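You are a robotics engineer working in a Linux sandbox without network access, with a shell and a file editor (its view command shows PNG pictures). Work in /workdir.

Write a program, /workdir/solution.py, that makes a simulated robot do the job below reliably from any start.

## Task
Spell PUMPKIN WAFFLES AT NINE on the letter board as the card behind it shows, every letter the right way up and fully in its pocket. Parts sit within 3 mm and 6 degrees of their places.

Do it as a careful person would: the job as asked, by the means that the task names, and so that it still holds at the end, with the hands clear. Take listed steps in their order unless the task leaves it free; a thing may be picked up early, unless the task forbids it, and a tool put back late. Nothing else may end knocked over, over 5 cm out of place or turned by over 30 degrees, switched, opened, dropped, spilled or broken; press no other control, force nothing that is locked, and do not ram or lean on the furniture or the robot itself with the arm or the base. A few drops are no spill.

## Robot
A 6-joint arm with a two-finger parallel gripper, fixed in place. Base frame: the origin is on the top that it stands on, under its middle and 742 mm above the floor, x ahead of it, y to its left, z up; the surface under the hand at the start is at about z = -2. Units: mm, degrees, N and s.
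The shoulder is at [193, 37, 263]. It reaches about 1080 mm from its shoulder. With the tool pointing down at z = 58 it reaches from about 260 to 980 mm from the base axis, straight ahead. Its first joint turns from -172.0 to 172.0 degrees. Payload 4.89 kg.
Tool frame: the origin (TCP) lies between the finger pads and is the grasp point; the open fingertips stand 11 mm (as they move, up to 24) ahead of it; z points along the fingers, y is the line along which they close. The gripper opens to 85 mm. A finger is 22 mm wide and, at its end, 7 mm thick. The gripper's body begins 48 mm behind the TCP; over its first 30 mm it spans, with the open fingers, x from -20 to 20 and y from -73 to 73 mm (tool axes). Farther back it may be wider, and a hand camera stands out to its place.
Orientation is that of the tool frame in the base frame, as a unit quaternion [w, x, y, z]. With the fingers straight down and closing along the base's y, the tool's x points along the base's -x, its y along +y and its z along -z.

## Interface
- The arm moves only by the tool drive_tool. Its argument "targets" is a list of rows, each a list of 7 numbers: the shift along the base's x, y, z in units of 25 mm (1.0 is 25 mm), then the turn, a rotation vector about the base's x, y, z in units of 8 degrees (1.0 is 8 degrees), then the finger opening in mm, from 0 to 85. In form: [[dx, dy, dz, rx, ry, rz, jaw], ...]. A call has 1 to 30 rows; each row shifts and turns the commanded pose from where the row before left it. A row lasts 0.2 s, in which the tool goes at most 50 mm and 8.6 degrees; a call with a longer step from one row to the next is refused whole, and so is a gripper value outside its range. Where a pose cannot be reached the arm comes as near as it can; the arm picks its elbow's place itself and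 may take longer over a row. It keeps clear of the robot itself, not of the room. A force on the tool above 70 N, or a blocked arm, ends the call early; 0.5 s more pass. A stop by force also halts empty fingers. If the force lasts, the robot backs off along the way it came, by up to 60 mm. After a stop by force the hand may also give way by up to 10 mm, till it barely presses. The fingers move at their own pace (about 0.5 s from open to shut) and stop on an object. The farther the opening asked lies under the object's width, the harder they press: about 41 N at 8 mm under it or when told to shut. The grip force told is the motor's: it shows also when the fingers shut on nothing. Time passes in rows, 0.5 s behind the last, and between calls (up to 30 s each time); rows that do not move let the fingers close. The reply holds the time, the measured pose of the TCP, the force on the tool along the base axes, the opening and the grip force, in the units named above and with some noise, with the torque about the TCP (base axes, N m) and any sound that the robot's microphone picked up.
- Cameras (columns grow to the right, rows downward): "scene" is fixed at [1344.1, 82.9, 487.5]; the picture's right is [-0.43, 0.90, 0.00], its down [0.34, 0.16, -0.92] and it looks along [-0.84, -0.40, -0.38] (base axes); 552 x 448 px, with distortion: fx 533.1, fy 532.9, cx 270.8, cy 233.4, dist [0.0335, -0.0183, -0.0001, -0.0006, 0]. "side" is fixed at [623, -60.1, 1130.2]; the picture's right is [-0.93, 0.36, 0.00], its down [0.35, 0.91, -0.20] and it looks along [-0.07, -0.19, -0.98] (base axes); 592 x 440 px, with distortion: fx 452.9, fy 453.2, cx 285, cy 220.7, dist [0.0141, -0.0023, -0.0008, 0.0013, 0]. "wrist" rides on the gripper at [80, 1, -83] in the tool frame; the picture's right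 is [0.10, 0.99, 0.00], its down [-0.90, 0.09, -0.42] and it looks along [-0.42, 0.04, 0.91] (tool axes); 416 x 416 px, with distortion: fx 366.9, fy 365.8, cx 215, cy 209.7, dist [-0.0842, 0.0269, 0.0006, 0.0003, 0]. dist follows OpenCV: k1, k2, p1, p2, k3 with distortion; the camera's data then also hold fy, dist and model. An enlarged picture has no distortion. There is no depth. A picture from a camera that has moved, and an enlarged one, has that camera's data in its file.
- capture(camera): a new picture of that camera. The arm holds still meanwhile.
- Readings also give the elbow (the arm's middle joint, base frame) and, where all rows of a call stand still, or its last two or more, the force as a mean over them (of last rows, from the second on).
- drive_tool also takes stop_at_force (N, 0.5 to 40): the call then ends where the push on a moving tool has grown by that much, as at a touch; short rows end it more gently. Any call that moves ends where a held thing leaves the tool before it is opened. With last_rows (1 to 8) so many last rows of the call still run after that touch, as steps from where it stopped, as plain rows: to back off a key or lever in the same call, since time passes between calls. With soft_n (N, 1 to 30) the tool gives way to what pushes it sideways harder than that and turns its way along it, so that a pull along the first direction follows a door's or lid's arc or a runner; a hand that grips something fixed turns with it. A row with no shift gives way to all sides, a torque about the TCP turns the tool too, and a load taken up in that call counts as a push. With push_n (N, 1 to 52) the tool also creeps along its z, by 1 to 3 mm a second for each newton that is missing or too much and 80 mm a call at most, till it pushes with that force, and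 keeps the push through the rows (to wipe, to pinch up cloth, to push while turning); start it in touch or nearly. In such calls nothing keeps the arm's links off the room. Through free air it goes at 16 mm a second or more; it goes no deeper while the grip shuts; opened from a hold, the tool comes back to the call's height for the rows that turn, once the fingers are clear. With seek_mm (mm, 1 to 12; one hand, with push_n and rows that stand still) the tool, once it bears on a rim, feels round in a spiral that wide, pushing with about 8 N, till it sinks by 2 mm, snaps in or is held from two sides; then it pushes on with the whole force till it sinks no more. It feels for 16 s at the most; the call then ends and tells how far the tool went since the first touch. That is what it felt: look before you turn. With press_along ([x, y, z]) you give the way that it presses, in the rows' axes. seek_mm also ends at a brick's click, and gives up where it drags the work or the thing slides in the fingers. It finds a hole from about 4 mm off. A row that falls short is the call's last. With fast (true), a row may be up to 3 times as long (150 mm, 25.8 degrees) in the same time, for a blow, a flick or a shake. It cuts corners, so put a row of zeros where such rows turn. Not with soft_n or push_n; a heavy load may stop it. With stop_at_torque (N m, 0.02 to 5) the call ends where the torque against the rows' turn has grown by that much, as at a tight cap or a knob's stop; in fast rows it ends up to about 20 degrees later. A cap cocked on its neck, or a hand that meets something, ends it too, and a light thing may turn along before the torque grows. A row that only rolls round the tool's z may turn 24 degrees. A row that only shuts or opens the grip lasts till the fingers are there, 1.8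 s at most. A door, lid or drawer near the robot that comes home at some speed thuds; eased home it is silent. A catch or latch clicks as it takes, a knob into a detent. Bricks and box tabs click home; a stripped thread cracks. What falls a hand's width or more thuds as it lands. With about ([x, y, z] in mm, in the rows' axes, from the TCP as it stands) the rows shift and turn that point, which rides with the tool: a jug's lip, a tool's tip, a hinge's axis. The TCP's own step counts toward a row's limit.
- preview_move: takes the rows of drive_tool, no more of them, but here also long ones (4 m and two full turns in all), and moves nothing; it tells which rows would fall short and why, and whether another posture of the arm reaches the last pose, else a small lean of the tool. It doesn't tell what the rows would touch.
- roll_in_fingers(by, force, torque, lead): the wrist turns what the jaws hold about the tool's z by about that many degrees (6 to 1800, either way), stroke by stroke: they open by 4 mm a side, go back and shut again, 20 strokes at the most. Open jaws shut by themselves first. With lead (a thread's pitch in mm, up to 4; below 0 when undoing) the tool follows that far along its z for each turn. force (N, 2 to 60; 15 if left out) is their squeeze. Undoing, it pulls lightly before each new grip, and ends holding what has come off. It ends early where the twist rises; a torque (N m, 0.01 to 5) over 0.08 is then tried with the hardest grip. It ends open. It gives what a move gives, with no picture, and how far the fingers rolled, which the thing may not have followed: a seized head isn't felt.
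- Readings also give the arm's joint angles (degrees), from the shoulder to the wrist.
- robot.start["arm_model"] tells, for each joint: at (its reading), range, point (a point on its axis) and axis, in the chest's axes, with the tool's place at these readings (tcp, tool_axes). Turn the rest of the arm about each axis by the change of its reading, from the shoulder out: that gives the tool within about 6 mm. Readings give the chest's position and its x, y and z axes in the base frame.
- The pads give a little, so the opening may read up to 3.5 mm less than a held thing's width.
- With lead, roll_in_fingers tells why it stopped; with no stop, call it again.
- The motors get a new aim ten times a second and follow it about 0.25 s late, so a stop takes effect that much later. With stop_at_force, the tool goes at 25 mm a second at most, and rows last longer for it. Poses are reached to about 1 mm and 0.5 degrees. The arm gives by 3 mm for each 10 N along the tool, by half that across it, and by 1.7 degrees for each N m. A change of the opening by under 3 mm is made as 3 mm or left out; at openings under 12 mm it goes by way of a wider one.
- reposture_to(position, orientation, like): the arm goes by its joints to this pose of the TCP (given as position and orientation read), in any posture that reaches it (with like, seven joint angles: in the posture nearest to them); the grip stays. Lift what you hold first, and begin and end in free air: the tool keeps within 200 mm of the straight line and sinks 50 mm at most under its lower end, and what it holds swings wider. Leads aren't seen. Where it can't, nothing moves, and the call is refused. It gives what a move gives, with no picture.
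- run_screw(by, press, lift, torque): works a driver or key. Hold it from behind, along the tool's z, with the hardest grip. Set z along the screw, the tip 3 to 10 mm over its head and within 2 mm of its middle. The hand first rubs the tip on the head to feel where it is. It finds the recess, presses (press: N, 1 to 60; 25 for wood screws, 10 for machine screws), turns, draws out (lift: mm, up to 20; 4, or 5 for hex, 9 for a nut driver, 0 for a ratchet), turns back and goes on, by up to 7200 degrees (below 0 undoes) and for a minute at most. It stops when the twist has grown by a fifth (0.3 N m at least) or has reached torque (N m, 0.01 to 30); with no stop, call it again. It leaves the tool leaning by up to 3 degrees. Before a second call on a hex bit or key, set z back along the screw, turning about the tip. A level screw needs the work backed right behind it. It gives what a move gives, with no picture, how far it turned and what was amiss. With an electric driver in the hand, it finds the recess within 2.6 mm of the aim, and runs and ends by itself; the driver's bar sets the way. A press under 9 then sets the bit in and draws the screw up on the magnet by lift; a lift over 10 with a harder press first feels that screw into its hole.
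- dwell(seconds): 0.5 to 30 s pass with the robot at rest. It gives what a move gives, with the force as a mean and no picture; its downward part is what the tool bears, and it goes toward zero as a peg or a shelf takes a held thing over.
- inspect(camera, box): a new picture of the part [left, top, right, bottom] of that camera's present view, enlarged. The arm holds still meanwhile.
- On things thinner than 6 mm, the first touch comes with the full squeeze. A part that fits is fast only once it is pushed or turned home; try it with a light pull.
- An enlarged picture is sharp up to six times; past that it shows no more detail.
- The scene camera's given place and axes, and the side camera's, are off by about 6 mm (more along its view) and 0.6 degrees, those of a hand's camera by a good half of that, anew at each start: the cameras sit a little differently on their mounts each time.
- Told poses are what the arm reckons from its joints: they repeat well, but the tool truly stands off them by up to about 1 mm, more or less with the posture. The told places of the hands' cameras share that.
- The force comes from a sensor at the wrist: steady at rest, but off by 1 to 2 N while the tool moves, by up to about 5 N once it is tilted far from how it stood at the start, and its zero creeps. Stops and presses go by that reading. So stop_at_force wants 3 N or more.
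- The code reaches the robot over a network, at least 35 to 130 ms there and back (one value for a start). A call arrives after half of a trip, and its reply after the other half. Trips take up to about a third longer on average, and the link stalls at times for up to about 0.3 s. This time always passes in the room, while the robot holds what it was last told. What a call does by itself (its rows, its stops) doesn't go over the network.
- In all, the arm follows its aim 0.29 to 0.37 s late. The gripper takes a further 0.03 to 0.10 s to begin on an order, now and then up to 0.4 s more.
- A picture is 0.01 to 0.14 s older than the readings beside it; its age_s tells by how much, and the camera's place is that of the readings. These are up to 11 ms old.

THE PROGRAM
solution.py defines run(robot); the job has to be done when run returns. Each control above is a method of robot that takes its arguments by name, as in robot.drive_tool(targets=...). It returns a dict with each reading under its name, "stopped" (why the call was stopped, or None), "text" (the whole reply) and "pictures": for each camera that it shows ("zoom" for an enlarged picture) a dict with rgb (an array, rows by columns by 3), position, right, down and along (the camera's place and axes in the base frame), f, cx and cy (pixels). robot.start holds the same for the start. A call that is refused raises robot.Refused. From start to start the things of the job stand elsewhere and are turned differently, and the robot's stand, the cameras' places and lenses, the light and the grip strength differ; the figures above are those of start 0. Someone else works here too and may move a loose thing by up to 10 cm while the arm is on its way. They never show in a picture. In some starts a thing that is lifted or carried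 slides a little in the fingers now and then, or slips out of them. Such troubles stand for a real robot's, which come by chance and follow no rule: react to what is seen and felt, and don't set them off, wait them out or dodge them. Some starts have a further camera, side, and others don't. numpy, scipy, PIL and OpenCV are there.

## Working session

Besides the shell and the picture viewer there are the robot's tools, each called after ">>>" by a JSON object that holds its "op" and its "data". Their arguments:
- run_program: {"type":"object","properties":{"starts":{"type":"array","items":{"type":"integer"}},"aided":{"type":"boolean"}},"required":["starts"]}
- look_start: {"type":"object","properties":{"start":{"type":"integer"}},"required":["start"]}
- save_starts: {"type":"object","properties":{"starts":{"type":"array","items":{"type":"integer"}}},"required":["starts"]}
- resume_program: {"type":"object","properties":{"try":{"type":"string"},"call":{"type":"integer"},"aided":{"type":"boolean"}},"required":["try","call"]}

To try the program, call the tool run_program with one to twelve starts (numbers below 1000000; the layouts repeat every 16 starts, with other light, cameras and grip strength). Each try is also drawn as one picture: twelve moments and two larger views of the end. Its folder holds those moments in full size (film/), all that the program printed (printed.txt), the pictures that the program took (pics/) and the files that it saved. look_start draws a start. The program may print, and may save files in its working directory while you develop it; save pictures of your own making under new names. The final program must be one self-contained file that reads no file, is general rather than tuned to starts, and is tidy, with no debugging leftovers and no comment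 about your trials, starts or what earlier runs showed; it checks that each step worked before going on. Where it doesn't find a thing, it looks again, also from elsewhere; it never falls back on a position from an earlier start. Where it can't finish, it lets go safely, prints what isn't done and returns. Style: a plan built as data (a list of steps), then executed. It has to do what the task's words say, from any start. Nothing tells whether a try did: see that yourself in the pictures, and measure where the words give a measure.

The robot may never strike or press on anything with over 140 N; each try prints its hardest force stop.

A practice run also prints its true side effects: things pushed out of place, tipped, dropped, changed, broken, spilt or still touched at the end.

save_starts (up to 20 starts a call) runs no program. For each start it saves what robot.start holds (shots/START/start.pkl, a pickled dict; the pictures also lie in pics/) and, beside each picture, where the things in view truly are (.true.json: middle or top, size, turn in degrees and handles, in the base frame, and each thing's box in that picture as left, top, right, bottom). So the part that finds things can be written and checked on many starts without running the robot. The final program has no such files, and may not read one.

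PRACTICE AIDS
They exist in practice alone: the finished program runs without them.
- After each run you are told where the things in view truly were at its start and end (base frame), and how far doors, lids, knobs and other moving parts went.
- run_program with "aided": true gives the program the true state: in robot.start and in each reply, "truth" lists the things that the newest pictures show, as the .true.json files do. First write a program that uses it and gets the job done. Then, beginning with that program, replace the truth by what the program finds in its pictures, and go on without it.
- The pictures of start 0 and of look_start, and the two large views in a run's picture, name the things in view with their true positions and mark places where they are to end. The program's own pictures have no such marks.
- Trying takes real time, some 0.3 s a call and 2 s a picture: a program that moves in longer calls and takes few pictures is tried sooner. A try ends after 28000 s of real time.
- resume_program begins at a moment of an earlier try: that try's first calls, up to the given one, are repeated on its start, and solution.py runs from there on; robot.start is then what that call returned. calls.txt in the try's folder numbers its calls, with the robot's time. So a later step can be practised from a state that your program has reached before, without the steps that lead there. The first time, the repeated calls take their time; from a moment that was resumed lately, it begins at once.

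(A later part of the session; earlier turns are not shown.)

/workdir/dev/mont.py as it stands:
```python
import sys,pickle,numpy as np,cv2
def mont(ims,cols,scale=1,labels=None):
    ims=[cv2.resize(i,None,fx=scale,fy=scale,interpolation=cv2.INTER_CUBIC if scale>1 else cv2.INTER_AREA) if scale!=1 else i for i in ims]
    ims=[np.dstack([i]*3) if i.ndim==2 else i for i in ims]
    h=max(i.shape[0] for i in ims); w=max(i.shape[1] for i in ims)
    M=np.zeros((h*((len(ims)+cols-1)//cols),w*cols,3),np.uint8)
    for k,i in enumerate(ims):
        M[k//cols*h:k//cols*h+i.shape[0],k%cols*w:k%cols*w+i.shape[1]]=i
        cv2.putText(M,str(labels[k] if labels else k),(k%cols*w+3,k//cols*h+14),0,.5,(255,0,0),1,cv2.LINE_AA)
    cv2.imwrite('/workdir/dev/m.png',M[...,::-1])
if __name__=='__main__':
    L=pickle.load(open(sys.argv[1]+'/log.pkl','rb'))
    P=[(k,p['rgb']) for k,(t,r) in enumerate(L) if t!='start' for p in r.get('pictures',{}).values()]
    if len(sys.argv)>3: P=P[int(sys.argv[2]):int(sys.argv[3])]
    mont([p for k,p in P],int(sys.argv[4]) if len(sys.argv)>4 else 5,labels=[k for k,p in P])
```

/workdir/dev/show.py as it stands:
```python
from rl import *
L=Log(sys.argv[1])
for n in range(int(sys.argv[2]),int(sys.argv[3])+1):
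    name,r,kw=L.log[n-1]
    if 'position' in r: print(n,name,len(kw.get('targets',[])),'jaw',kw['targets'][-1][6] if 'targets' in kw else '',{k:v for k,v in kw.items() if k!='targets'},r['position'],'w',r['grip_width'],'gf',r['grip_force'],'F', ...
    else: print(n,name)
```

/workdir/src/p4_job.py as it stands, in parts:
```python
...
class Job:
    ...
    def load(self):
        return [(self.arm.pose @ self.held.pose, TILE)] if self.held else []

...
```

```bash
cd /workdir && cat dev/wrap.py dev/sabotage.py dev/build.py dev/sm.py; ls runs; ls dev; ls -la runs/014_start1*
```

```text
# ---- development wrapper (not part of the final program)
import re, pickle, copy, time, traceback
np.set_printoptions(suppress=True, precision=2, linewidth=200)
_run = run
_G = dict(log=[], job=None, states=[], trace=[])


def dbg(*a):
    _G["trace"].append(f"[{len(_G['log'])}] " + " ".join(str(x) for x in a))


class Recorder:
    def __init__(self, robot):
        self._r = robot
        self.start, self.Refused = robot.start, robot.Refused

    def __getattr__(self, name):
        def call(**kw):
            reply = getattr(self._r, name)(**kw)
            _G["log"].append((name, reply, kw))
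            if reply.get("stopped") or "sound" in reply.get("text", "") or "heard" in reply.get("text", ""):
                dbg("   reply:", re.sub("the force on the tool changed.*", "touch", str(reply.get("stopped"))), {k: v for k, v in reply.items() if "sound" in k or "hear" in k}, "F", reply.get("force"), "w", reply.get("grip_width"), "t", reply.get("clock"))
            return reply
        return call


def _watch(owner, name, after=None):
    inner = getattr(owner, name) if isinstance(owner, type) else owner[name]

    def outer(*a, **k):
        before = copy.deepcopy(a[0].held) if isinstance(a[0], Job) else copy.deepcopy(getattr(a[0], "board", None))
        try:
            r = inner(*a, **k)
        except Setback as e:
            dbg(name, "RAISED", e)
            raise
        dbg(name, after(r, before, *a) if after else r)
        return r
    setattr(owner, name, outer) if isinstance(owner, type) else owner.__setitem__(name, outer)


_watch(globals(), "locate", lambda r, b, *a: f"{place(r[0])} {heading(r[0]):.1f} score {r[1]:.2f}")
_watch(globals(), "locate_wall", lambda r, b, *a: f"card at {offset(r[0], upright(a[2], a[1]))[[1, 5]]} score {r[1]:.3f}")
_watch(globals(), "calibrate", lambda r, b, *a: f"n {len(a[0])} level {r[0][2, 3] - BOARD_HEIGHT:.2f} tilt {offset(upright(r[0], 0), r[0])[3:]} mount {offset(np.eye(4), r[1])} err {r[2]:.2f}")
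_watch(globals(), "best_grasp", lambda r, b, *a: f"{a[2].letter} at {place(a[2].pose)} {heading(a[2].pose):.0f} cost {r.cost:.1f} jaw {r.jaw}" + (f" tilt {np.degrees(np.arccos(min(1, -r.pose[2, 2]))):.0f}" if r.pose is not None else ""))
_watch(Scene, "spot_board", lambda r, b, *a: f"support {r.support:.2f} err {r.error:.2f}")
_watch(Scene, "note", lambda r, b, s, *a: "".join(sorted(t.letter or "?" for t in s.loose)))
_watch(Job, "measure_held", lambda r, b, j, v: f"{r} slid {offset(b.pose, j.held.pose)} at {place(j.held.pose)}")
_watch(Scene, "shows_seated", lambda r, b, sc, v, s: (lambda t: f"{r} {s.letter} {t.score:.2f} {offset(sc.board @ seat(s), t.pose)}")(fit_tile(v, s.letter, sc.board @ seat(s), (2,) * 6, (2, 1.2, .7, .7))))
_watch(Scene, "suspects", lambda r, *a: np.array(r).round().tolist())
_watch(globals(), "fit_block", lambda r, b, *a: f"{place(r[0])} up {r[0][2, :3]} heading {heading(r[0]):.0f} fill {r[1]:.2f}")
_watch(Job, "examine", lambda r, b, j, p, l: f"{p} -> " + (f"{r.letter} {place(r.pose)} up {r.pose[2, :3]} heading {heading(r.pose):.0f} score {r.score:.2f}" if r else "None"))
for _n in ("take", "insert", "set_down", "refind_board"):
    _watch(Job, _n)
_fb = Scene.fit_board


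def _fit_board(s, view, guess, edges, spreads, *a, **k):
    r = _fb(s, view, guess, edges, spreads, *a, **k)
    if spreads[0] == 3:
        dbg(f"track support {r.support:.2f} n {r.traces.tried} moved {offset(guess, r.pose)[[0, 1, 2, 5]]}")
    return r


Scene.fit_board = _fit_board
_dr = Job.drive


def _drive(j, poses, **k):
    r = _dr(j, poses, **k)
    if j.held and k and j.scene.board is not None:
        p = offset(j.scene.board, j.arm.pose @ j.held.pose)[:3]
        if abs(p[0]) < 140 and abs(p[1]) < 100:
            dbg("   lowered", np.r_[(p[:2] + PITCH / 2) % PITCH - PITCH / 2, p[2] - 2])
    return r


Job.drive = _drive
_co = carry_out


def carry_out(job, step):
    _G["job"] = job
    dbg("== STEP", step.name, "cpu %.0f" % time.process_time())
    _G["states"].append((len(_G["log"]), step.name, copy.deepcopy(vars(job.scene)), job.arm.mount))
    return _co(job, step)


def run(robot):
    try:
        _run(Recorder(robot))
    except Exception:
        dbg(traceback.format_exc())
        print(traceback.format_exc()[-600:])
    finally:
        open("trace.txt", "w").write("\n".join(_G["trace"]) + "\n")
        states = [(n, name, dict(s, loose=[vars(t) for t in s["loose"]], filled=[tuple(x) for x in s["filled"]]), m) for n, name, s, m in _G["states"]]
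        pickle.dump(dict(start=robot.start, log=_G["log"], states=states), open("log.pkl", "wb"))
# ---- practice only: provoke fallen tiles
import os
_ins = Job.insert
_done = set()
def _plan(job):
    rng = np.random.default_rng(int(abs(job.scene.board[0, 3] * 1000)))
    return dict(zip(SAB_SLOTS, rng.permutation(SAB_KINDS))), rng
def _insert(job, slot):
    plan, rng = _plan(job); i = LETTERED.index(slot); sc, arm = job.scene, job.arm
    rng = np.random.default_rng(int(abs(job.scene.board[0, 3] * 1000)) + i)
    if i in plan and i not in _done and fits_pocket(sc, slot, job.held.pose[None])[0]:
        _done.add(i); kind = plan[i]
        if kind == "board": p = apply(sc.board, [(rng.uniform(-120, 120), rng.uniform(-90, 10), 70)])[0]; tilt = 0
        if kind == "row": p = apply(sc.board, [(rng.uniform(-114, -50), rng.uniform(50, 85), 70)])[0]; tilt = 0
        if kind == "edge": p = apply(sc.board, [(rng.choice([-1, 1]) * rng.uniform(148, 162), rng.uniform(-90, 60), 60)])[0]; tilt = 0
        if kind == "front": p = apply(sc.board, [(rng.uniform(-120, 120), rng.uniform(-128, -112), 60)])[0]; tilt = 0
        if kind == "tilt": p = np.r_[sc.free_spots(place(sc.board))[0], sc.level + 75]; tilt = 58
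        if kind == "tiltboard": p = apply(sc.board, [(rng.uniform(-100, 100), rng.uniform(-70, 0), 75)])[0]; tilt = 55
        poses = frame(p) @ turn(z=rng.uniform(0, 360, 30)) @ DOWN @ turn(y=tilt * rng.choice([-1, 1]))
        job.head_for(poses[clearance(poses, job.balls(), sc.obstacles()) > 5])
        dbg("SABOTAGE", kind, slot, p)
        jaw = arm.jaw; arm.grip(60); arm.jaw = jaw; job.drive([arm.aim] * 3)
    return _ins(job, slot)
Job.insert = _insert
import sys
parts=['p1_head','p2_vision','p3_arm','p4_job']
mode=sys.argv[1] if len(sys.argv)>1 else 'dev'
if mode.endswith('.py'): parts=parts[:3]
src='\n'.join(open(f'/workdir/src/{p}.py').read().strip('\n')+'\n\n' for p in parts).rstrip('\n')+'\n'
if mode.endswith('.py'): src+='\n\n'+open(mode).read()
if mode in('dev','sab'): src+='\n\n'+open('/workdir/dev/wrap.py').read()
if mode=='sab': src+='\n\nSAB_SLOTS=[3,4,5,7,9,11,13,15]\nSAB_KINDS=%r\n'%(sys.argv[2:] or 'board board row edge front tilt tilt tiltboard'.split())+open('/workdir/dev/sabotage.py').read()
open('/workdir/solution.py','w').write(src)
print(len(src.splitlines()),'lines')
"short summary of runs"
import sys,re,glob,numpy as np
np.set_printoptions(suppress=True,precision=2,linewidth=200)
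for d in [d for r in sys.argv[1:] for d in sorted(glob.glob('/workdir/runs/%03d_start%s'%(int(r.split('_')[0]),r.split('_')[1] if '_' in r else '*')))]:
    T=open(d+'/trace.txt').read().splitlines(); txt='\n'.join(T)
    vec=lambda pat:np.array([np.array(m.split(),float) for m in re.findall(pat,txt)])
    print('##',d[14:],[l for l in T if ' calibrate n' in l][-1:] ,re.findall(r'locate_wall (.*)',txt))
    low=vec(r'touch.*\n.*lowered \[(.*?)\]'); slid=vec(r'measure_held True slid \[(.*?)\]'); seat=vec(r'shows_seated True \w \S+ \[(.*?)\]')
    if len(low): print('  contacts',len(low),'rim',(low[:,2]>3.5).sum(),'seated z %.2f+-%.2f'%(low[low[:,2]<3.5,2].mean(),low[low[:,2]<3.5,2].std()),'slid med',np.median(slid,0)[:3],'big',[s for s in slid if abs(s[:3]).max()>2 or abs(s[3:]).max()>2])
    if len(seat): print('  seated',len(seat),'mean',seat.mean(0),'max',abs(seat).max(0),'set_down',txt.count('set_down None'),'notes',txt.count('] note'),'min track',min(map(float,re.findall(r'track support (\S+)',txt))),re.findall(r'cpu \d+',txt)[-1])
    for l in T:
        if re.search(r'RAISED|False|examine|Error|refind|reply: (?!stopped in row \d+: touch)',l) and 'insert False' not in l: print('  ',l[:230])
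002_start9
004_start0
005_start0
006_start0
007_start0
008_start0
009_start0
010_start1
010_start2
010_start3
011_start4
011_start5
011_start6
011_start7
011_start8
011_start9
012_start5
013_start5
014_start10
014_start11
014_start12
b1.py
b2.py
build.py
c1.py
e1.py
e2.py
g1.py
g1b.py
g2.py
glyphs.txt
layouts.pkl
lib.py
m.png
m_scene0.png
m_scene1.png
m_side0.png
m_side1.png
m_wrist0.png
m_wrist1.png
mont.py
q1.py
rl.py
sabotage.py
show.py
sm.py
t1.py
t10.py
t11.py
t12.py
t13.py
t14.py
t15.py
t16.py
t17.py
t18.py
t19.py
t2.py
t20.py
t3.py
t4.py
t5.py
t6.py
t7.py
t8.py
t9.py
wrap.py
x0.npy
runs/014_start10:
total 1804
drwxr-xr-x  2 agent agent    4096 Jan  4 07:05 .
drwxr-xr-x 23 agent agent    4096 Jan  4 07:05 ..
-rw-r--r--  1 agent agent   89396 Jan  1  1970 calls.txt
-rw-r--r--  1 agent agent 1491409 Jan  1  1970 film.png
-rw-r--r--  1 agent agent    3037 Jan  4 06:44 printed.txt
-rw-r--r--  1 agent agent   86328 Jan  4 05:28 solution.py
-rw-r--r--  1 agent agent  157253 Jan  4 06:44 trace.txt

runs/014_start11:
total 29076
drwxr-xr-x  2 agent agent     4096 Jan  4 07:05 .
drwxr-xr-x 23 agent agent     4096 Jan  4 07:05 ..
-rw-r--r--  1 agent agent     3066 Jan  1  1970 calls.txt
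-rw-r--r--  1 agent agent  1369518 Jan  1  1970 film.png
-rw-r--r--  1 agent agent 28254655 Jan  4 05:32 log.pkl
-rw-r--r--  1 agent agent    12653 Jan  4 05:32 printed.txt
-rw-r--r--  1 agent agent    86328 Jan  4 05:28 solution.py
-rw-r--r--  1 agent agent    20689 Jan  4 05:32 trace.txt

runs/014_start12:
total 1564
drwxr-xr-x  2 agent agent    4096 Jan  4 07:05 .
drwxr-xr-x 23 agent agent    4096 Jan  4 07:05 ..
-rw-r--r--  1 agent agent    8091 Jan  1  1970 calls.txt
-rw-r--r--  1 agent agent 1461722 Jan  1  1970 film.png
-rw-r--r--  1 agent agent    7405 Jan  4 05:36 printed.txt
-rw-r--r--  1 agent agent   86328 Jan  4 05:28 solution.py
-rw-r--r--  1 agent agent   23475 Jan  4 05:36 trace.txt
```

```bash
cd /workdir && grep -n "SABOTAGE" runs/014_start1*/trace.txt | cut -c1-200; awk '/SABOTAGE/{f=1} f' runs/014_start11/trace.txt | head -60 | cut -c1-220
```

```text
runs/014_start10/trace.txt:93:[108] SABOTAGE tilt Slot(letter='P', row=0, column=3) [ 387.74 -257.32   71.4 ]
runs/014_start10/trace.txt:110:[134] SABOTAGE board Slot(letter='K', row=0, column=4) [391.53 -44.57 101.18]
runs/014_start10/trace.txt:143:[175] SABOTAGE tilt Slot(letter='I', row=0, column=5) [ 387.81 -257.4    71.4 ]
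runs/014_start10/trace.txt:177:[215] SABOTAGE board Slot(letter='W', row=1, column=0) [ 560.3  -170.12  108.76]
runs/014_start10/trace.txt:283:[324] SABOTAGE row Slot(letter='F', row=1, column=2) [506.85  18.46 128.09]
runs/014_start10/trace.txt:570:[613] SABOTAGE front Slot(letter='L', row=1, column=4) [358.94 -72.53  81.87]
runs/014_start10/trace.txt:778:[829] SABOTAGE edge Slot(letter='S', row=1, column=6) [ 647.9  -146.66  115.42]
runs/014_start10/trace.txt:958:[1077] SABOTAGE tilt Slot(letter='T', row=2, column=1) [ 366.53 -234.94   71.4 ]
runs/014_start11/trace.txt:106:[121] SABOTAGE edge Slot(letter='P', row=0, column=3) [466.74 -99.91 103.97]
runs/014_start12/trace.txt:86:[99] SABOTAGE board Slot(letter='P', row=0, column=3) [ 518.09 -147.62  112.11]
runs/014_start12/trace.txt:117:[140] SABOTAGE tilt Slot(letter='K', row=0, column=4) [471.75  -0.53  68.39]
runs/014_start12/trace.txt:136:[166] SABOTAGE tilt Slot(letter='I', row=0, column=5) [471.59  -0.33  68.39]
runs/014_start12/trace.txt:173:[209] SABOTAGE row Slot(letter='W', row=1, column=0) [ 604.35 -183.36  129.07]
runs/014_start12/trace.txt:219:[264] SABOTAGE tilt Slot(letter='F', row=1, column=2) [471.96  -0.77  68.39]
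runs/014_start12/trace.txt:258:[315] SABOTAGE board Slot(letter='L', row=1, column=4) [ 498.77 -303.55  103.27]
[121] SABOTAGE edge Slot(letter='P', row=0, column=3) [466.74 -99.91 103.97]
[126] note AAEEFFIIKLNNNORSTW
[126] suspects [[407.0, -54.0, 15.0]]
[128] note AAEEFFIIKLNNNORSTW
[128] suspects [[407.0, -54.0, 15.0]]
[130] note AAEEFFIIKLNNNORSTW
[132] note AAEEFFIIKLNNNORSTW
[134] note AAEEFFIIKLNNNORSTW
[134] fit_block [406.3  -53.03   4.1 ] up [ 0.   -0.03  1.  ] heading 174 fill 0.83
[134] examine [406.51 -53.9   14.52] -> P [406.3  -53.03   4.1 ] up [ 0.    0.03 -1.  ] heading 174 score 0.00
[134] best_grasp P at [406.3  -53.03   4.1 ] 174 cost 44.1 jaw 48.0 tilt 38
[136] note AAEEFFIIKLNNNORSTW
[136] suspects [[407.0, -53.0, 15.0]]
[138] note AAEEFFIIKLNNNORSTW
[140] note AAEEFFIIKLNNNORSTW
[142] note AAEEFFIIKLNNNORSTW
[142] fit_block [406.56 -53.83   4.92] up [0.03 0.01 1.  ] heading -6 fill 0.84
[142] examine [406.3  -53.03   4.1 ] -> P [406.56 -53.83   4.92] up [ 0.03 -0.01 -1.  ] heading -6 score 0.00
[142] best_grasp P at [406.56 -53.83   4.92] -6 cost 44.0 jaw 48.0 tilt 41
[147] take None
[147] insert False
[147] set_down RAISED there is no free spot for the tile
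[147] insert False
[147] set_down RAISED there is no free spot for the tile
[147] == STEP put K in row 1, pocket 5 cpu 26
[147] insert False
[147] set_down RAISED there is no free spot for the tile
[147] insert False
[147] set_down RAISED there is no free spot for the tile
[147] insert False
[147] set_down RAISED there is no free spot for the tile
[147] == STEP put I in row 1, pocket 6 cpu 26
[147] insert False
[147] set_down RAISED there is no free spot for the tile
[147] insert False
[147] set_down RAISED there is no free spot for the tile
[147] insert False
[147] set_down RAISED there is no free spot for the tile
[147] == STEP put N in row 1, pocket 7 cpu 26
[147] insert False
[147] set_down RAISED there is no free spot for the tile
[147] insert False
[147] set_down RAISED there is no free spot for the tile
[147] insert False
[147] set_down RAISED there is no free spot for the tile
[147] == STEP put W in row 2, pocket 1 cpu 26
[147] insert False
[147] set_down RAISED there is no free spot for the tile
[147] insert False
[147] set_down RAISED there is no free spot for the tile
[147] insert False
[147] set_down RAISED there is no free spot for the tile
[147] == STEP put A in row 2, pocket 2 cpu 27
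[147] insert False
[147] set_down RAISED there is no free spot for the tile
[147] insert False
[147] set_down RAISED there is no free spot for the tile
[147] insert False
[147] set_down RAISED there is no free spot for the tile
[147] == STEP put F in row 2, pocket 3 cpu 27
```

```bash
cd /workdir/dev && cat rl.py t10.py | head -90; python3 show.py 14_11 140 148 | cut -c1-260
```

```text
import sys,pickle,time,json,re; sys.path.insert(0,'/workdir/dev')
exec(''.join(open(f'/workdir/src/{p}.py').read()+'\n' for p in ('p1_head','p2_vision','p3_arm','p4_job')))
from mont import mont
np.set_printoptions(suppress=True,precision=2,linewidth=200)
class Log:
    def __init__(s,run):
        import glob
        run=str(run); s.dir=glob.glob('/workdir/runs/%03d_start%s'%(int(run.split('_')[0]),run.split('_')[1] if '_' in run else '*'))[0]
        d=pickle.load(open(s.dir+'/log.pkl','rb')); s.log,s.states,s.start=d['log'],d['states'],d['start']
        s.mount=s.states[-1][3]; s.trace=open(s.dir+'/trace.txt').read().splitlines()
    def tool(s,n):
        for name,r,kw in s.log[:n][::-1]+[(0,s.start,0)]:
            if 'orientation' in r: return frame(r['position'],Rotation.from_quat(np.roll(r['orientation'],-1)).as_matrix()),r['grip_width']
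    def view(s,n):
        "the view taken by call number n (1-based, as in the trace)"
        t,w=s.tool(n); P=s.log[n-1][1]['pictures']
        return View(list(P.values())[0],s.mount,finger_boxes(t,w))
    def scene(s,n):
        st=[x for x in s.states if x[0]<=n][-1][2]; sc=Scene(); vars(sc).update(st)
        sc.loose=[Tile(**t) for t in st['loose']]; sc.filled={Slot(*x) for x in st['filled']}; return sc
    def pics(s,a,b): return [n for n in range(a,b+1) if n<=len(s.log) and s.log[n-1][1].get('pictures')]
def big(v,S=3): return cv2.resize(v.rgb.astype(np.uint8),None,fx=S,fy=S,interpolation=cv2.INTER_CUBIC)
def dots(im,px,S=3,c=(255,0,0),r=1):
    for p in px: cv2.circle(im,tuple(((p+.5)*S*16-8).round().astype(int)),r*16,c,-1,cv2.LINE_AA,4)
def boxes(im,v,solids,S=3,c=(0,255,255)):
    for pose,half in solids:
        C=grid((-1,1),(-1,1),(-1,1)); P=((v.project(apply(pose,C*half))+.5)*S).clip(-9000,9000).round().astype(int)
        for i in range(8):
            for j in range(i):
                if np.abs(C[i]-C[j]).sum()==2: cv2.line(im,tuple(P[i]),tuple(P[j]),c,1,cv2.LINE_AA)
if __name__=='__main__':
    L=Log(sys.argv[1]); ns=L.pics(int(sys.argv[2]),int(sys.argv[3])); mont([list(L.log[n-1][1]['pictures'].values())[0]['rgb'] for n in ns],int(sys.argv[4]) if len(sys.argv)>4 else 5,float(sys.argv[5]) if len(sys.argv)>5 else 1,labels=ns)
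from rl import *
class FakeArm(Arm):
    def __init__(s,pose): s.aim=s.pose=pose
def top(sc,poses=(),S=.6,name=None):
    im=np.full((1000,1000,3),255,np.uint8); f=lambda P:np.c_[500-P[:,1]*S,850-P[:,0]*S].round().astype(np.int32)
    for pose,half in sc.furniture()+[t.solid for t in sc.loose]:
        cv2.polylines(im,[cv2.convexHull(f(apply(pose,grid((-1,1),(-1,1),(-1,1))*half)))],True,(0,0,0),1,cv2.LINE_AA)
    for t in sc.loose: cv2.putText(im,t.letter,tuple(f(place(t.pose)[None])[0]+(-4,4)),0,.4,(255,0,0))
    cv2.polylines(im,[f(apply(sc.wall,[[-900,0,0],[900,0,0]]))],False,(0,0,255),1,cv2.LINE_AA)
    for p in poses:
        b=hand_balls(50); _,l,r=skeleton(p[None])
        for c,q in zip(np.vstack([apply(p,b[:,:3]),l[0]]),np.r_[b[:,3],r]): cv2.circle(im,tuple(f(c[None])[0]),int(q*S),(0,160,0),1,cv2.LINE_AA)
    return im
if __name__=='__main__':
    L=Log('10_1'); sc=L.scene(390); arm=FakeArm(L.tool(390)[0]); t=[t for t in sc.loose if t.letter=='E'][0]
    g=best_grasp(sc,arm,t,SLOTS[-1]); back=way_out(g.pose)[1]
    print([clearance(back[None],hand_balls(48),[s]) for s in sc.obstacles()],posture(back[None]))
    a=top(sc,[back])
    L=Log('10_3'); sc=L.scene(330); t=[t for t in sc.loose if t.letter=='L'][0]
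    mont([a,top(sc,[t.pose@shift(z=22)@turn(z=0)@DOWN@turn(y=-20)])],2)
140 capture
141 drive_tool 22 jaw 85.0 {} [438.7, -94.9, 129.8] w 84.8 gf 0.0 F [-0.4, 0.8, 1.2] t 253.2 None
142 capture
143 drive_tool 17 jaw 48.0 {} [399.9, -89.4, 78.4] w 48.0 gf 0.1 F [-2.0, 1.9, 1.2] t 260.2 None
144 drive_tool 4 jaw 48.0 {} [404.1, -62.3, 46.9] w 48.0 gf 0.0 F [-1.5, 1.4, 1.4] t 261.7 None
145 drive_tool 5 jaw 48.0 {'stop_at_force': 7} [405.0, -61.6, 24.2] w 48.0 gf 0.0 F [-2.0, 1.9, 1.9] t 263.4 None
146 drive_tool 2 jaw 18.0 {} [405.0, -61.7, 24.3] w 32.3 gf 85.8 F [-1.9, 2.2, 2.7] t 264.8 None
147 drive_tool 6 jaw 18.0 {} [400.2, -88.7, 78.4] w 32.3 gf 86.0 F [-1.6, 1.7, 0.1] t 266.7 NoneTraceback (most recent call last):
  File "/workdir/dev/show.py", line 4, in <module>
    name,r,kw=L.log[n-1]
              ~~~~~^^^^^
IndexError: list index out of range
```

```bash
cd /workdir && sed -n 258,290p runs/014_start12/trace.txt | cut -c1-220
```

```text
[315] SABOTAGE board Slot(letter='L', row=1, column=4) [ 498.77 -303.55  103.27]
[320] note AEEINNORST
[320] suspects [[479.0, -294.0, 45.0]]
[322] note AEEINNORST
[322] suspects [[481.0, -302.0, 46.0]]
[324] note AEEINNORST
[326] note AEEINNORST
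[328] note AEEINNORST
[328] fit_block [ 482.38 -293.94   42.24] up [0.21 0.98 0.02] heading 5 fill 0.75
[328] examine [ 478.9  -294.13   45.46] -> L [ 482.38 -293.94   42.24] up [ 0.21 -0.98 -0.02] heading 5 score 0.00
[328] best_grasp L at [ 482.38 -293.94   42.24] 5 cost 15.9 jaw 48.0 tilt 43
[330] note AEEINNORST
[330] suspects [[416.0, -242.0, 11.0]]
[330] examine [ 482.38 -293.94   42.24] -> None
[332] note AEEINNORST
[332] suspects [[479.0, -294.0, 46.0]]
[334] note AEEINNORST
[334] suspects [[477.0, -291.0, 44.0]]
[336] note AEEINNORST
[338] note AEEINNORST
[340] note AEEINNORST
[340] fit_block [ 481.74 -294.24   41.61] up [-0.18  0.98 -0.02] heading -176 fill 0.78
[340] examine [ 478.81 -293.6    45.61] -> L [ 481.74 -294.24   41.61] up [-0.18 -0.98  0.02] heading -176 score 0.00
[340] best_grasp L at [ 481.74 -294.24   41.61] -176 cost 15.5 jaw 48.0 tilt 40
[342] note AEEINNORST
[342] suspects [[482.0, -297.0, 49.0]]
[344] note AEEINNORST
[346] note AEEINNORST
[348] note AEEINNORST
[348] fit_block [ 480.43 -295.46   39.89] up [-1.    0.02  0.03] heading 127 fill 0.72
[348] examine [ 481.74 -294.24   41.61] -> L [ 480.43 -295.46   39.89] up [-1.    0.02  0.03] heading 127 score 0.00
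[348] best_grasp L at [ 480.43 -295.46   39.89] 127 cost 17.8 jaw 56.0 tilt 38
[353] take None
```

```bash
cd /workdir && sed -n 291,318p runs/014_start12/trace.txt | cut -c1-200; echo; grep -v "\] note\|best_grasp\|track sup" runs/014_start12/trace.txt | sed -n 48,175p | cut -c1-170 | grep -v "suspects \[\]"
```

```text
[353] insert False
[355] measure_held False slid [-0.  0.  0. -0. -0.  0.] at [-3.66 -0.32 27.69]
[355] note AEEINNORST
[357]    reply: stopped in row 8: touch {} F [-0.7, 0.2, 2.1] w 36.8 t 622.1
[359] set_down None
[359] best_grasp L at [471.45  -0.18   9.39] -49 cost 15.4 jaw 56.0 tilt 40
[361] note AEEINNORST
[361] suspects [[465.0, 15.0, 11.0]]
[363] note AEEINNORST
[365] note AEEINNORST
[367] note AEEINNORST
[367] fit_block [474.22   4.03  12.8 ] up [0.04 1.   0.05] heading 55 fill 0.74
[367] examine [471.45  -0.18   9.39] -> L [473.34   4.99  14.36] up [ 0.01  1.   -0.01] heading -124 score 0.96
[367] best_grasp L at [473.34   4.99  14.36] -124 cost 16.5 jaw 48.0 tilt 41
[373] take None
[373] insert False
[373] set_down RAISED there is no free spot for the tile
[373] insert False
[373] set_down RAISED there is no free spot for the tile
[373] == STEP put E in row 2, pocket 6 cpu 52
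[373] insert False
[373] set_down RAISED there is no free spot for the tile
[373] insert False
[373] set_down RAISED there is no free spot for the tile
[373] insert False
[373] set_down RAISED there is no free spot for the tile
[373] == STEP put S in row 2, pocket 7 cpu 52
[373] insert False

[77] insert True
[78] shows_seated True U 0.99 [ 0.15 -0.15  0.23  0.1  -1.2   0.45]
[78] == STEP put M in row 1, pocket 3 cpu 16
[84] take None
[86] measure_held True slid [-0.39  0.12 -0.4   0.05 -0.75  0.09] at [-0.49 -0.33 23.  ]
[88]    lowered [-0.33  0.01  9.86]
[89]    reply: stopped in row 7: touch {} F [-0.1, 0.2, 1.1] w 40.0 t 152.3
[89]    lowered [-0.32  0.14  0.22]
[91] insert True
[92] shows_seated True M 0.99 [ 0.18  0.06  0.54 -0.27 -0.95  0.39]
[92] == STEP put P in row 1, pocket 4 cpu 17
[98] take None
[99] SABOTAGE board Slot(letter='P', row=0, column=3) [ 518.09 -147.62  112.11]
[104] suspects [[485.0, -150.0, 51.0]]
[106] suspects [[487.0, -153.0, 51.0]]
[112] fit_block [ 485.2  -150.07   42.53] up [-0.09 -0.15  0.98] heading 145 fill 0.86
[112] examine [ 484.75 -150.2    51.21] -> P [ 485.47 -148.99   43.26] up [0.14 0.14 0.98] heading -35 score 1.00
[114] suspects [[484.0, -150.0, 50.0]]
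[120] fit_block [ 485.45 -150.18   41.92] up [-0.18 -0.04  0.98] heading 146 fill 0.87
[120] examine [ 485.47 -148.99   43.26] -> P [ 485.58 -149.8    43.29] up [0.15 0.13 0.98] heading -35 score 0.99
[125] take None
[127] measure_held True slid [ 0.05 -0.58 -1.1   0.01  0.49  0.09] at [ 0.07  0.04 22.99]
[129]    lowered [-0.66  0.2   9.68]
[130]    lowered [0.53 0.19 0.69]
[132] insert True
[133] shows_seated True P 1.00 [ 0.11 -0.56  0.38 -0.05  0.13  0.07]
[133] == STEP put K in row 1, pocket 5 cpu 24
[139] take None
[140] SABOTAGE tilt Slot(letter='K', row=0, column=4) [471.75  -0.53  68.39]
[151] take None
[153] measure_held True slid [-0.71  0.1  -0.17  0.08 -0.66  0.16] at [-0.73 -0.21 21.87]
[155]    lowered [ 0.06  0.28 10.37]
[156]    lowered [-0.22 -0.13  0.74]
[158] insert True
[159] shows_seated True K 0.99 [ 0.69 -0.27  0.79  0.17 -1.04  0.19]
[159] == STEP put I in row 1, pocket 6 cpu 25
[165] take None
[166] SABOTAGE tilt Slot(letter='I', row=0, column=5) [471.59  -0.33  68.39]
[177] take None
[179] measure_held True slid [ 0.06 -0.24 -0.73 -0.02  1.51  0.02] at [ 0.05  0.11 23.14]
[181]    lowered [ 0.25  0.1  10.12]
[182]    lowered [-0.11  0.44  0.24]
[184] insert True
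[185] shows_seated True I 1.00 [-0.63 -0.21  0.51 -0.24  0.37 -0.13]
[185] == STEP put N in row 1, pocket 7 cpu 26
[191] take None
[193] measure_held True slid [-0.89  0.66 -0.83  0.04 -0.88  0.06] at [-0.55 -0.21 23.04]
[195]    lowered [0.42 0.06 9.68]
[196]    reply: stopped in row 5: touch {} F [-0.1, 0.1, -0.1] w 40.0 t 341.2
[196]    lowered [-0.05  0.17  5.97]
[198]    lowered [ 0.08  0.06 10.9 ]
[199]    lowered [-0.23 -0.17  0.32]
[201] insert True
[202] shows_seated True N 0.99 [ 0.92 -0.39  0.58 -0.09 -1.13  0.02]
[202] == STEP put W in row 2, pocket 1 cpu 27
[208] take None
[209] SABOTAGE row Slot(letter='W', row=1, column=0) [ 604.35 -183.36  129.07]
[214] suspects [[555.0, -196.0, 64.0]]
[216] suspects [[555.0, -198.0, 64.0], [415.0, -210.0, 11.0]]
[222] fit_block [ 556.01 -195.89   56.4 ] up [-0.07 -0.13  0.99] heading 150 fill 0.89
[222] examine [ 554.76 -196.46   64.22] -> W [ 555.88 -196.02   56.62] up [-0.17 -0.13  0.98] heading 151 score 0.99
[224] suspects [[677.0, -278.0, 11.0], [555.0, -196.0, 63.0]]
[230] fit_block [ 555.45 -195.37   56.31] up [ 0.15 -0.09 -0.98] heading -28 fill 0.91
[230] examine [ 555.88 -196.02   56.62] -> W [ 555.99 -195.41   56.8 ] up [-0.15 -0.12  0.98] heading 151 score 0.99
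[235] take None
[237] measure_held True slid [-0.89  0.5  -0.72  0.04  0.01  0.08] at [-5.19 -0.18 23.03]
[239]    lowered [ 0.11 -0.25  9.6 ]
[240]    lowered [-0.34 -0.06  0.78]
[242] insert True
[243] shows_seated True W 0.99 [ 0.55 -0.22  0.42  0.2  -0.3  -0.08]
[243] == STEP put A in row 2, pocket 2 cpu 35
[249] take None
[251] measure_held True slid [-0.06 -0.15 -0.46 -0.05  0.57  0.12] at [-0.06  0.08 22.47]
[253]    lowered [-0.63  0.16  9.51]
[254]    lowered [-0.08  0.34  0.42]
[256] insert True
[257] shows_seated True A 1.00 [-0.42 -0.57  0.12 -0.44 -0.32 -0.01]
[257] == STEP put F in row 2, pocket 3 cpu 35
[263] take None
[264] SABOTAGE tilt Slot(letter='F', row=1, column=2) [471.96  -0.77  68.39]
[274] take None
[276] measure_held True slid [ 0.36  0.17 -0.54 -0.    0.82  0.01] at [-0.2   0.33 22.35]
[278]    lowered [-0.72  0.16 10.18]
[279]    lowered [-0.08  0.52  0.6 ]
[281] insert True
[282] shows_seated True F 1.00 [-0.22 -0.54  0.27 -0.44  0.13 -0.05]
[282] == STEP put F in row 2, pocket 4 cpu 36
[288] take None
[288] insert False
[290] measure_held True slid [ 0.07 -0.31 -0.89 -0.02  0.83  0.05] at [-1.7   0.06 20.01]
[292]    reply: stopped in row 11: touch {} F [0.3, 0.4, 0.7] w 40.0 t 510.8
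[294] set_down None
[300] take None
[302] measure_held True slid [ 0.22  0.01 -0.65 -0.06  0.88  0.09] at [-0.1  -0.09 22.56]
[304]    lowered [-0.17 -0.14  9.58]
[305]    lowered [0.23 0.09 0.42]
[307] insert True
[308] shows_seated True F 1.00 [-0.17 -0.23  0.28 -0.44  0.32 -0.18]
[308] == STEP put L in row 2, pocket 5 cpu 37
[314] take None
[315] SABOTAGE board Slot(letter='L', row=1, column=4) [ 498.77 -303.55  103.27]
[320] suspects [[479.0, -294.0, 45.0]]
[322] suspects [[481.0, -302.0, 46.0]]
[328] fit_block [ 482.38 -293.94   42.24] up [0.21 0.98 0.02] heading 5 fill 0.75
[328] examine [ 478.9  -294.13   45.46] -> L [ 482.38 -293.94   42.24] up [ 0.21 -0.98 -0.02] heading 5 score 0.00
[330] suspects [[416.0, -242.0, 11.0]]
[330] examine [ 482.38 -293.94   42.24] -> None
[332] suspects [[479.0, -294.0, 46.0]]
[334] suspects [[477.0, -291.0, 44.0]]
[340] fit_block [ 481.74 -294.24   41.61] up [-0.18  0.98 -0.02] heading -176 fill 0.78
[340] examine [ 478.81 -293.6    45.61] -> L [ 481.74 -294.24   41.61] up [-0.18 -0.98  0.02] heading -176 score 0.00
[342] suspects [[482.0, -297.0, 49.0]]
[348] fit_block [ 480.43 -295.46   39.89] up [-1.    0.02  0.03] heading 127 fill 0.72
[348] examine [ 481.74 -294.24   41.61] -> L [ 480.43 -295.46   39.89] up [-1.    0.02  0.03] heading 127 score 0.00
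[353] take None
[353] insert False
[355] measure_held False slid [-0.  0.  0. -0. -0.  0.] at [-3.66 -0.32 27.69]
[357]    reply: stopped in row 8: touch {} F [-0.7, 0.2, 2.1] w 36.8 t 622.1
[359] set_down None
[361] suspects [[465.0, 15.0, 11.0]]
[367] fit_block [474.22   4.03  12.8 ] up [0.04 1.   0.05] heading 55 fill 0.74
[367] examine [471.45  -0.18   9.39] -> L [473.34   4.99  14.36] up [ 0.01  1.   -0.01] heading -124 score 0.96
[373] take None
[373] insert False
[373] set_down RAISED there is no free spot for the tile
[373] insert False
[373] set_down RAISED there is no free spot for the tile
[373] == STEP put E in row 2, pocket 6 cpu 52
```

```bash
cd /workdir && sed -n 177,420p runs/014_start10/trace.txt | grep -v "\] note\|track sup\|suspects \[\]\|lowered" | cut -c1-190 | head -130
```

```text
[215] SABOTAGE board Slot(letter='W', row=1, column=0) [ 560.3  -170.12  108.76]
[220] suspects [[543.0, -190.0, 49.0]]
[222] examine [ 543.   -190.17   48.91] -> None
[224] suspects [[1028.0, -467.0, 14.0]]
[226] suspects [[1149.0, -458.0, 14.0]]
[226] examine [1028.11 -467.46   14.4 ] -> None
[244] suspects [[113.0, 582.0, 14.0]]
[246] suspects [[133.0, 632.0, 14.0]]
[246] examine [112.79 581.76  14.4 ] -> None
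[252] suspects [[1144.0, -581.0, 14.0]]
[252] examine RAISED there is no place to look from
[254] suspects [[1078.0, -521.0, 14.0]]
[256] suspects [[1140.0, -518.0, 14.0], [1077.0, -449.0, 14.0]]
[256] examine [1077.54 -520.68   14.4 ] -> None
[260] suspects [[1198.0, -324.0, 14.0]]
[263] suspects [[1210.0, -436.0, 14.0]]
[263] examine [1198.06 -323.85   14.4 ] -> None
[265] suspects [[885.0, -626.0, 14.0]]
[267] examine [ 885.36 -626.21   14.4 ] -> None
[271] suspects [[542.0, -190.0, 51.0]]
[273] suspects [[542.0, -190.0, 50.0]]
[279] fit_block [ 545.05 -190.22   39.12] up [ 0.24 -0.17  0.96] heading 24 fill 0.72
[279] examine [ 541.96 -189.87   50.69] -> W [ 544.83 -190.41   39.14] up [-0.25  0.18  0.95] heading -157 score 1.00
[279] best_grasp W at [ 544.83 -190.41   39.14] -157 cost 6.0 jaw 56.0 tilt 18
[281] suspects [[543.0, -191.0, 48.0]]
[287] fit_block [ 544.88 -190.71   39.23] up [ 0.2  -0.16  0.97] heading 22 fill 0.69
[287] examine [ 544.83 -190.41   39.14] -> W [ 545.98 -190.58   38.35] up [-0.24  0.18  0.95] heading -157 score 1.00
[287] best_grasp W at [ 545.98 -190.58   38.35] -157 cost 6.4 jaw 56.0 tilt 17
[292] take None
[294] measure_held True slid [0.2  0.61 1.16 0.08 0.19 0.11] at [ 0.3   0.1  23.47]
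[297]    reply: stopped in row 5: touch {} F [0.4, -0.6, 0.8] w 40.0 t 553.2
[302] insert True
[303] shows_seated True W 1.00 [ 0.14 -0.35 -0.73  0.01 -0.07  0.12]
[303] == STEP put A in row 2, pocket 2 cpu 43
[303] best_grasp A at [329.   187.96   5.4 ] 131 cost 2.3 jaw 56.0 tilt 0
[303] best_grasp A at [ 818.67 -413.88    5.4 ] 97 cost 2.4 jaw 56.0 tilt 0
[305] best_grasp A at [328.31 188.26   5.4 ] 132 cost 2.1 jaw 56.0 tilt 0
[305] best_grasp A at [ 818.67 -413.88    5.4 ] 97 cost 2.4 jaw 56.0 tilt 0
[309] take None
[311] measure_held True slid [ 0.34  0.37 -0.56 -0.    0.48 -0.  ] at [-0.43  0.31 22.06]
[316] insert True
[317] shows_seated True A 1.00 [ 0.02 -0.13 -0.18  0.1   0.34  0.07]
[317] == STEP put F in row 2, pocket 3 cpu 43
[317] best_grasp F at [ 640.51 -215.52    5.4 ] 111 cost 2.2 jaw 56.0 tilt 0
[317] best_grasp F at [896.65 -46.65   5.4 ] -130 cost 2.4 jaw 56.0 tilt 0
[319] best_grasp F at [ 640.29 -216.16    5.4 ] 111 cost 2.1 jaw 56.0 tilt 0
[319] best_grasp F at [896.65 -46.65   5.4 ] -130 cost 2.4 jaw 56.0 tilt 0
[323] take None
[324] SABOTAGE row Slot(letter='F', row=1, column=2) [506.85  18.46 128.09]
[329] suspects [[470.0, -80.0, 53.0]]
[331] suspects [[478.0, -93.0, 53.0]]
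[337] fit_block [471.22 -78.44  45.72] up [-0.1  -0.15  0.98] heading 169 fill 0.41
[337] examine [469.56 -80.4   53.18] -> None
[371] suspects [[106.0, 575.0, 14.0], [18.0, 659.0, 14.0]]
[373] suspects [[120.0, 552.0, 14.0]]
[379] fit_block [117.59 579.01 -17.54] up [0.07 0.09 0.99] heading 154 fill 0.00
[379] examine [105.92 574.85  14.4 ] -> None
[381] examine [ 17.8  659.05  14.4 ] -> None
[388] suspects [[1204.0, -476.0, 14.0]]
[388] examine RAISED there is no place to look from
[392] suspects [[1181.0, -448.0, 14.0]]
[392] examine RAISED there is no place to look from
[392] == STEP put F in row 2, pocket 4 cpu 57
[398] suspects [[464.0, -81.0, 50.0]]
[400] examine [463.94 -81.11  50.29] -> None
[406] suspects [[1003.0, -526.0, 14.0]]
[408] examine [1002.74 -525.5    14.4 ] -> None
[414] suspects [[947.0, -753.0, 14.0], [902.0, -704.0, 14.0]]
[416] examine [ 902.44 -703.6    14.4 ] -> None
[418] suspects [[1041.0, -651.0, 14.0]]
[418] examine [ 946.55 -752.84   14.4 ] -> None
[420] suspects [[470.0, -81.0, 53.0]]
[434] suspects [[183.0, 656.0, 14.0]]
[436] suspects [[156.0, 692.0, 14.0], [243.0, 609.0, 14.0]]
[442] fit_block [187.03 658.11 -19.32] up [0.06 0.21 0.98] heading -11 fill 0.00
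[442] examine [182.56 656.05  14.4 ] -> None
[450] suspects [[30.0, 638.0, 14.0]]
[452] suspects [[106.0, 535.0, 14.0]]
[452] examine [ 30.2  638.34  14.4 ] -> None
[454] suspects [[107.0, 528.0, 14.0], [26.0, 633.0, 14.0]]
[456] suspects [[97.0, 490.0, 14.0], [9.0, 603.0, 14.0]]
[462] fit_block [106.79 516.64 -22.05] up [ 0.44 -0.15  0.88] heading 157 fill 0.00
[462] examine [107.4  528.15  14.4 ] -> None
```

```bash
cd /workdir && grep -n "== STEP" runs/014_start10/trace.txt | sed -n '17,60p' | cut -c1-80 | paste - - ; awk '/STEP put A in row 3, pocket 1/{f++} f==1' runs/014_start10/trace.txt | grep -v "\] note\|suspects \[\]\|best_grasp\|reply" | head -30 | cut -c1-150
```

```text
276:[317] == STEP put F in row 2, pocket 3 cpu 43	345:[392] == STEP put F in row 2, pocket 4 cpu 57
565:[605] == STEP put L in row 2, pocket 5 cpu 100	752:[796] == STEP put E in row 2, pocket 6 cpu 137
773:[821] == STEP put S in row 2, pocket 7 cpu 137	790:[848] == STEP put A in row 3, pocket 1 cpu 138
953:[1070] == STEP put T in row 3, pocket 2 cpu 145	970:[1096] == STEP put N in row 3, pocket 4 cpu 145
1523:[1744] == STEP put I in row 3, pocket 5 cpu 160	1534:[1759] == STEP put N in row 3, pocket 6 cpu 161
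1547:[1773] == STEP put E in row 3, pocket 7 cpu 161	1567:[1799] == STEP check the board cpu 162
1594:[1819] == STEP put F in row 2, pocket 3 cpu 162	1726:[1950] == STEP put F in row 2, pocket 4 cpu 189
1942:[2192] == STEP put L in row 2, pocket 5 cpu 205	2150:[2404] == STEP put N in row 3, pocket 4 cpu 265
2543:[2909] == STEP check the board cpu 274	2576:[2939] == STEP put F in row 2, pocket 3 cpu 275
2624:[2985] == STEP put L in row 2, pocket 5 cpu 287	2740:[3091] == STEP put N in row 3, pocket 4 cpu 306
3245:[3739] == STEP check the board cpu 318	3279:[3771] == STEP clear the hand cpu 319
[848] == STEP put A in row 3, pocket 1 cpu 138
[854] take None
[854] insert False
[856] measure_held True slid [ 0.71 -0.14 -0.78 -0.01  0.1   0.02] at [ 3.36 -0.07 22.77]
[860] set_down None
[866] take None
[868] measure_held True slid [ 0.04  0.18 -0.55 -0.05  0.43  0.07] at [ 3.98  0.54 22.85]
[868] insert False
[870] measure_held True slid [ 0.32 -0.32 -0.09 -0.   -0.2  -0.  ] at [ 3.66  0.22 22.94]
[874] set_down None
[880] take None
[880] insert False
[882] measure_held True slid [ 0.74  0.16 -0.53 -0.03  0.14  0.02] at [ 3.45  0.13 22.32]
[886] set_down None
[892] take None
[894] measure_held True slid [ 0.22  0.04 -0.42 -0.12  0.39  0.17] at [ 4.17 -0.13 22.33]
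[894] insert False
[896] measure_held True slid [ 0.15  0.25 -0.04 -0.08 -0.24  0.12] at [ 4.03  0.12 22.37]
[900] set_down None
[906] take None
[908] measure_held True slid [ 0.34  0.4  -0.75 -0.15  0.46  0.2 ] at [ 3.87  0.3  22.34]
[908] insert False
[910] measure_held True slid [ 0.1  -0.13  0.24 -0.08 -0.08  0.14] at [ 3.77  0.17 22.11]
[914] set_down None
[920] take None
[920] insert False
[922] measure_held True slid [ 0.28  0.08 -0.63 -0.05  0.41  0.09] at [ 3.32  0.21 22.44]
[926] set_down None
[932] take None
[932] insert False
```

View /workdir/runs/014_start10/film.png

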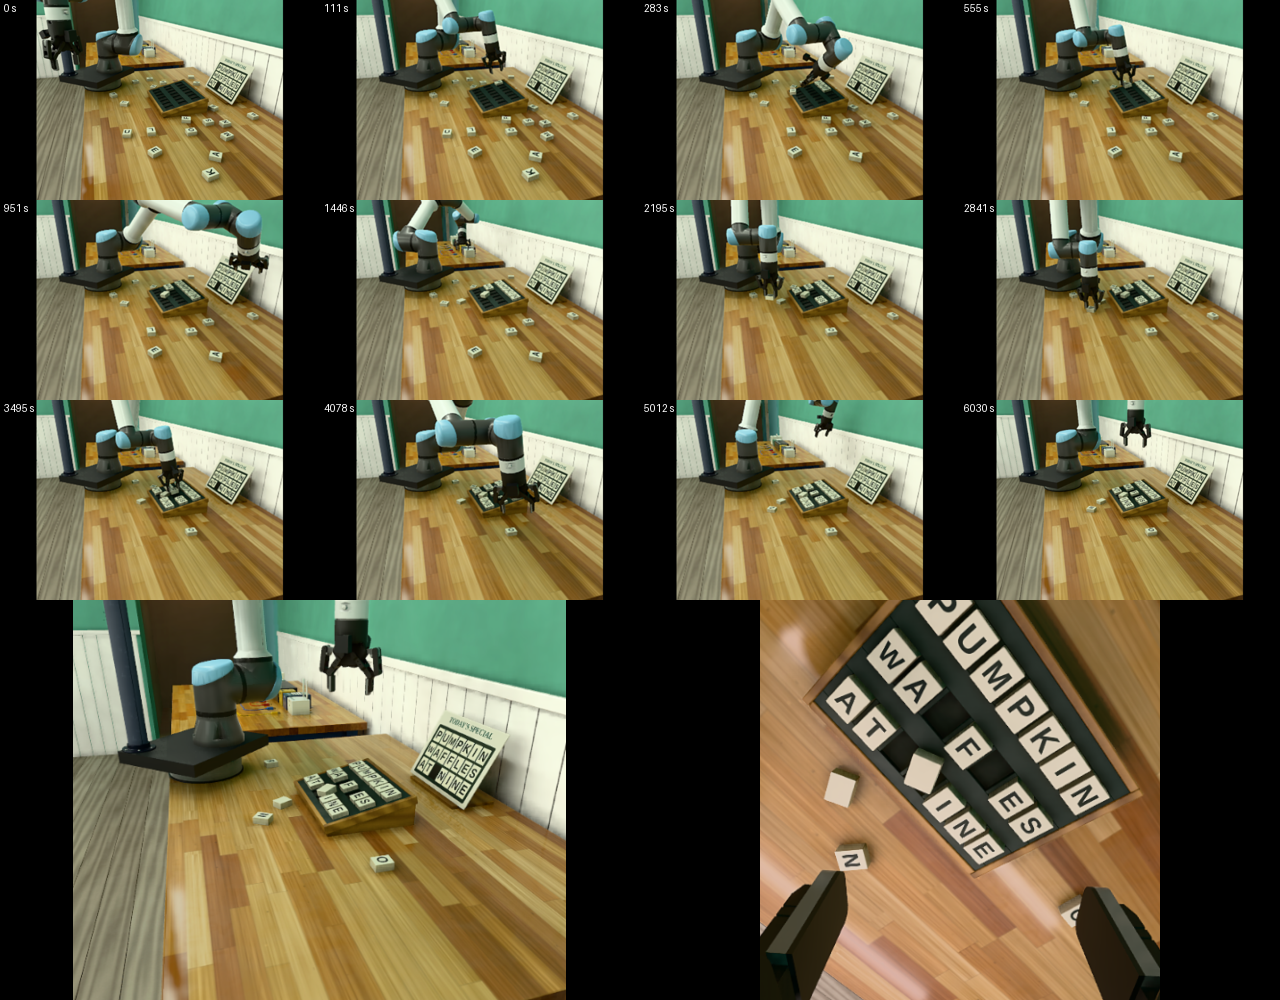

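```bash
cd /workdir/dev && grep -l layouts.pkl *.py; python3 -c "
import pickle;d=pickle.load(open('layouts.pkl','rb'));print(type(d),len(d)); k=list(d)[0] if isinstance(d,dict) else 0; print(str(d[k])[:600])"; cat t12.py | head -30; head -12 ../runs/014_start10/trace.txt | cut -c1-150; grep "calibrate n" ../runs/014_start10/trace.txt
```

```text
t1.py
<class 'dict'> 16
(array([[-9.85874377e-01, -1.63826474e-01,  3.48223921e-02,
         4.95889101e+02],
       [ 1.67486455e-01, -9.64330657e-01,  2.04974809e-01,
        -3.64061366e+02],
       [ 0.00000000e+00,  2.07911691e-01,  9.78147601e-01,
         4.55000000e+01],
       [ 0.00000000e+00,  0.00000000e+00,  0.00000000e+00,
         1.00000000e+00]]), array([[-9.99255180e-01, -1.84129184e-02,  3.39123769e-02,
         3.96340987e+02],
       [ 3.85886625e-02, -4.76803363e-01,  8.78162552e-01,
        -6.52820487e+02],
       [ 0.00000000e+00,  8.78817113e-01,  4.77158760e-01,
         8.90000000e+01],
  
from rl import *
def model(px,py,g,w,h):
    P=[]
    for s in SLOTS:
        if s.letter==' ': continue
        c=np.array([px*(s.column-3),py*(1-s.row),0])
        e=FONT[s.letter].edges; P.append(Outline(e.points[::2]*[g,g,0]+c,e.tangents[::2]))
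        e=outline([rectangle((16,20.5))[::-1]],6,trim=3); P.append(Outline(e.points*[w/16,h/20.5,0]+c,e.tangents))
    return joined(*P)
x0=np.array([36.6,48.4,1.04,16,20.5]); ims=[]
for run,ns in (('10_3',(6,8,10,30,40)),('10_1',(6,8,10,14)),('10_2',(6,8,10,12)),('9',(6,8,10))):
    L=Log(run); sc=L.scene(330); card=sc.card; x=x0.copy(); V=[L.view(n) for n in ns]
    card=fit(V[0],V[0].grey,card,lambda p:model(*x),FREE,(6,4,2,2,1.5)).pose
    for reach in (5,4,3,2,1.5,1.5):
        E=model(*x); T=[]
        for v in V:
            t=trace(v,v.grey,card,Outline(E.points,E.tangents),reach,sc.board_solids())
            idx=[int(np.argmin(norm(E.points-p,axis=1))) for p in t.points]; T.append((v,t,np.array(idx,int)))
        def res(d):
            P=model(*(x+d[6:]*[1,1,.1,1,1])).points
            return np.concatenate([misses(v,card@nudge(d[:6]),t._replace(points=P[i])) for v,t,i in T if len(i)])
        d=solve(res,np.full(11,10),max(.4,reach/4)); card=card@nudge(d[:6]); x=x+d[6:]*[1,1,.1,1,1]
    print(run,x,'height',card[2,3]-sc.level,'tilt',offset(upright(card,0),card)[3:],'moved',offset(sc.card,card),np.median(abs(res(np.zeros(11)))))
    if run=='10_3':
        for v in (V[0],V[3],V[4]):
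            G=grid(np.arange(140,-120,-.4),np.arange(-170,170,.4),[0])[:,[1,0,2]].reshape(650,850,3); im=sample(v.rgb,v.project(apply(card,G.reshape(-1,3)).reshape(G.shape))).astype(np.uint8)
            for u in (-150,150): cv2.line(im,(int((u+170)/.4),0),(int((u+170)/.4),650),(255,0,0))
            for w in (-88,122): cv2.line(im,(0,int((140-w)/.4)),(850,int((140-w)/.4)),(255,0,0))
            ims.append(im)
        U=upright(card,sc.level+0)
[1] == STEP find the board cpu 0
[2] locate [520.55 -71.11  50.5 ] -47.8 score 0.92
[4] locate [509.51 -54.01  50.5 ] -47.2 score 0.94
[4] spot_board support 1.00 err 0.14
[4] locate [518.6  -40.53  50.5 ] 133.2 score 0.83
[4] spot_board support 0.28 err 0.32
[4] == STEP find the card cpu 2
[6] locate [709.82 167.11  90.3 ] -47.5 score 0.94
[6] == STEP find the wall cpu 4
[10] locate_wall card at [-94.  -1.] score 0.161
[10] == STEP calibrate the hand camera cpu 6
[12] locate [511.09 -57.79  50.5 ] -46.7 score 0.87
[26] calibrate n 8 level -3.60 tilt [11.96  0.02 -0.  ] mount [-4.74  0.1   3.83 -0.24  0.18 -0.26] err 0.16
```

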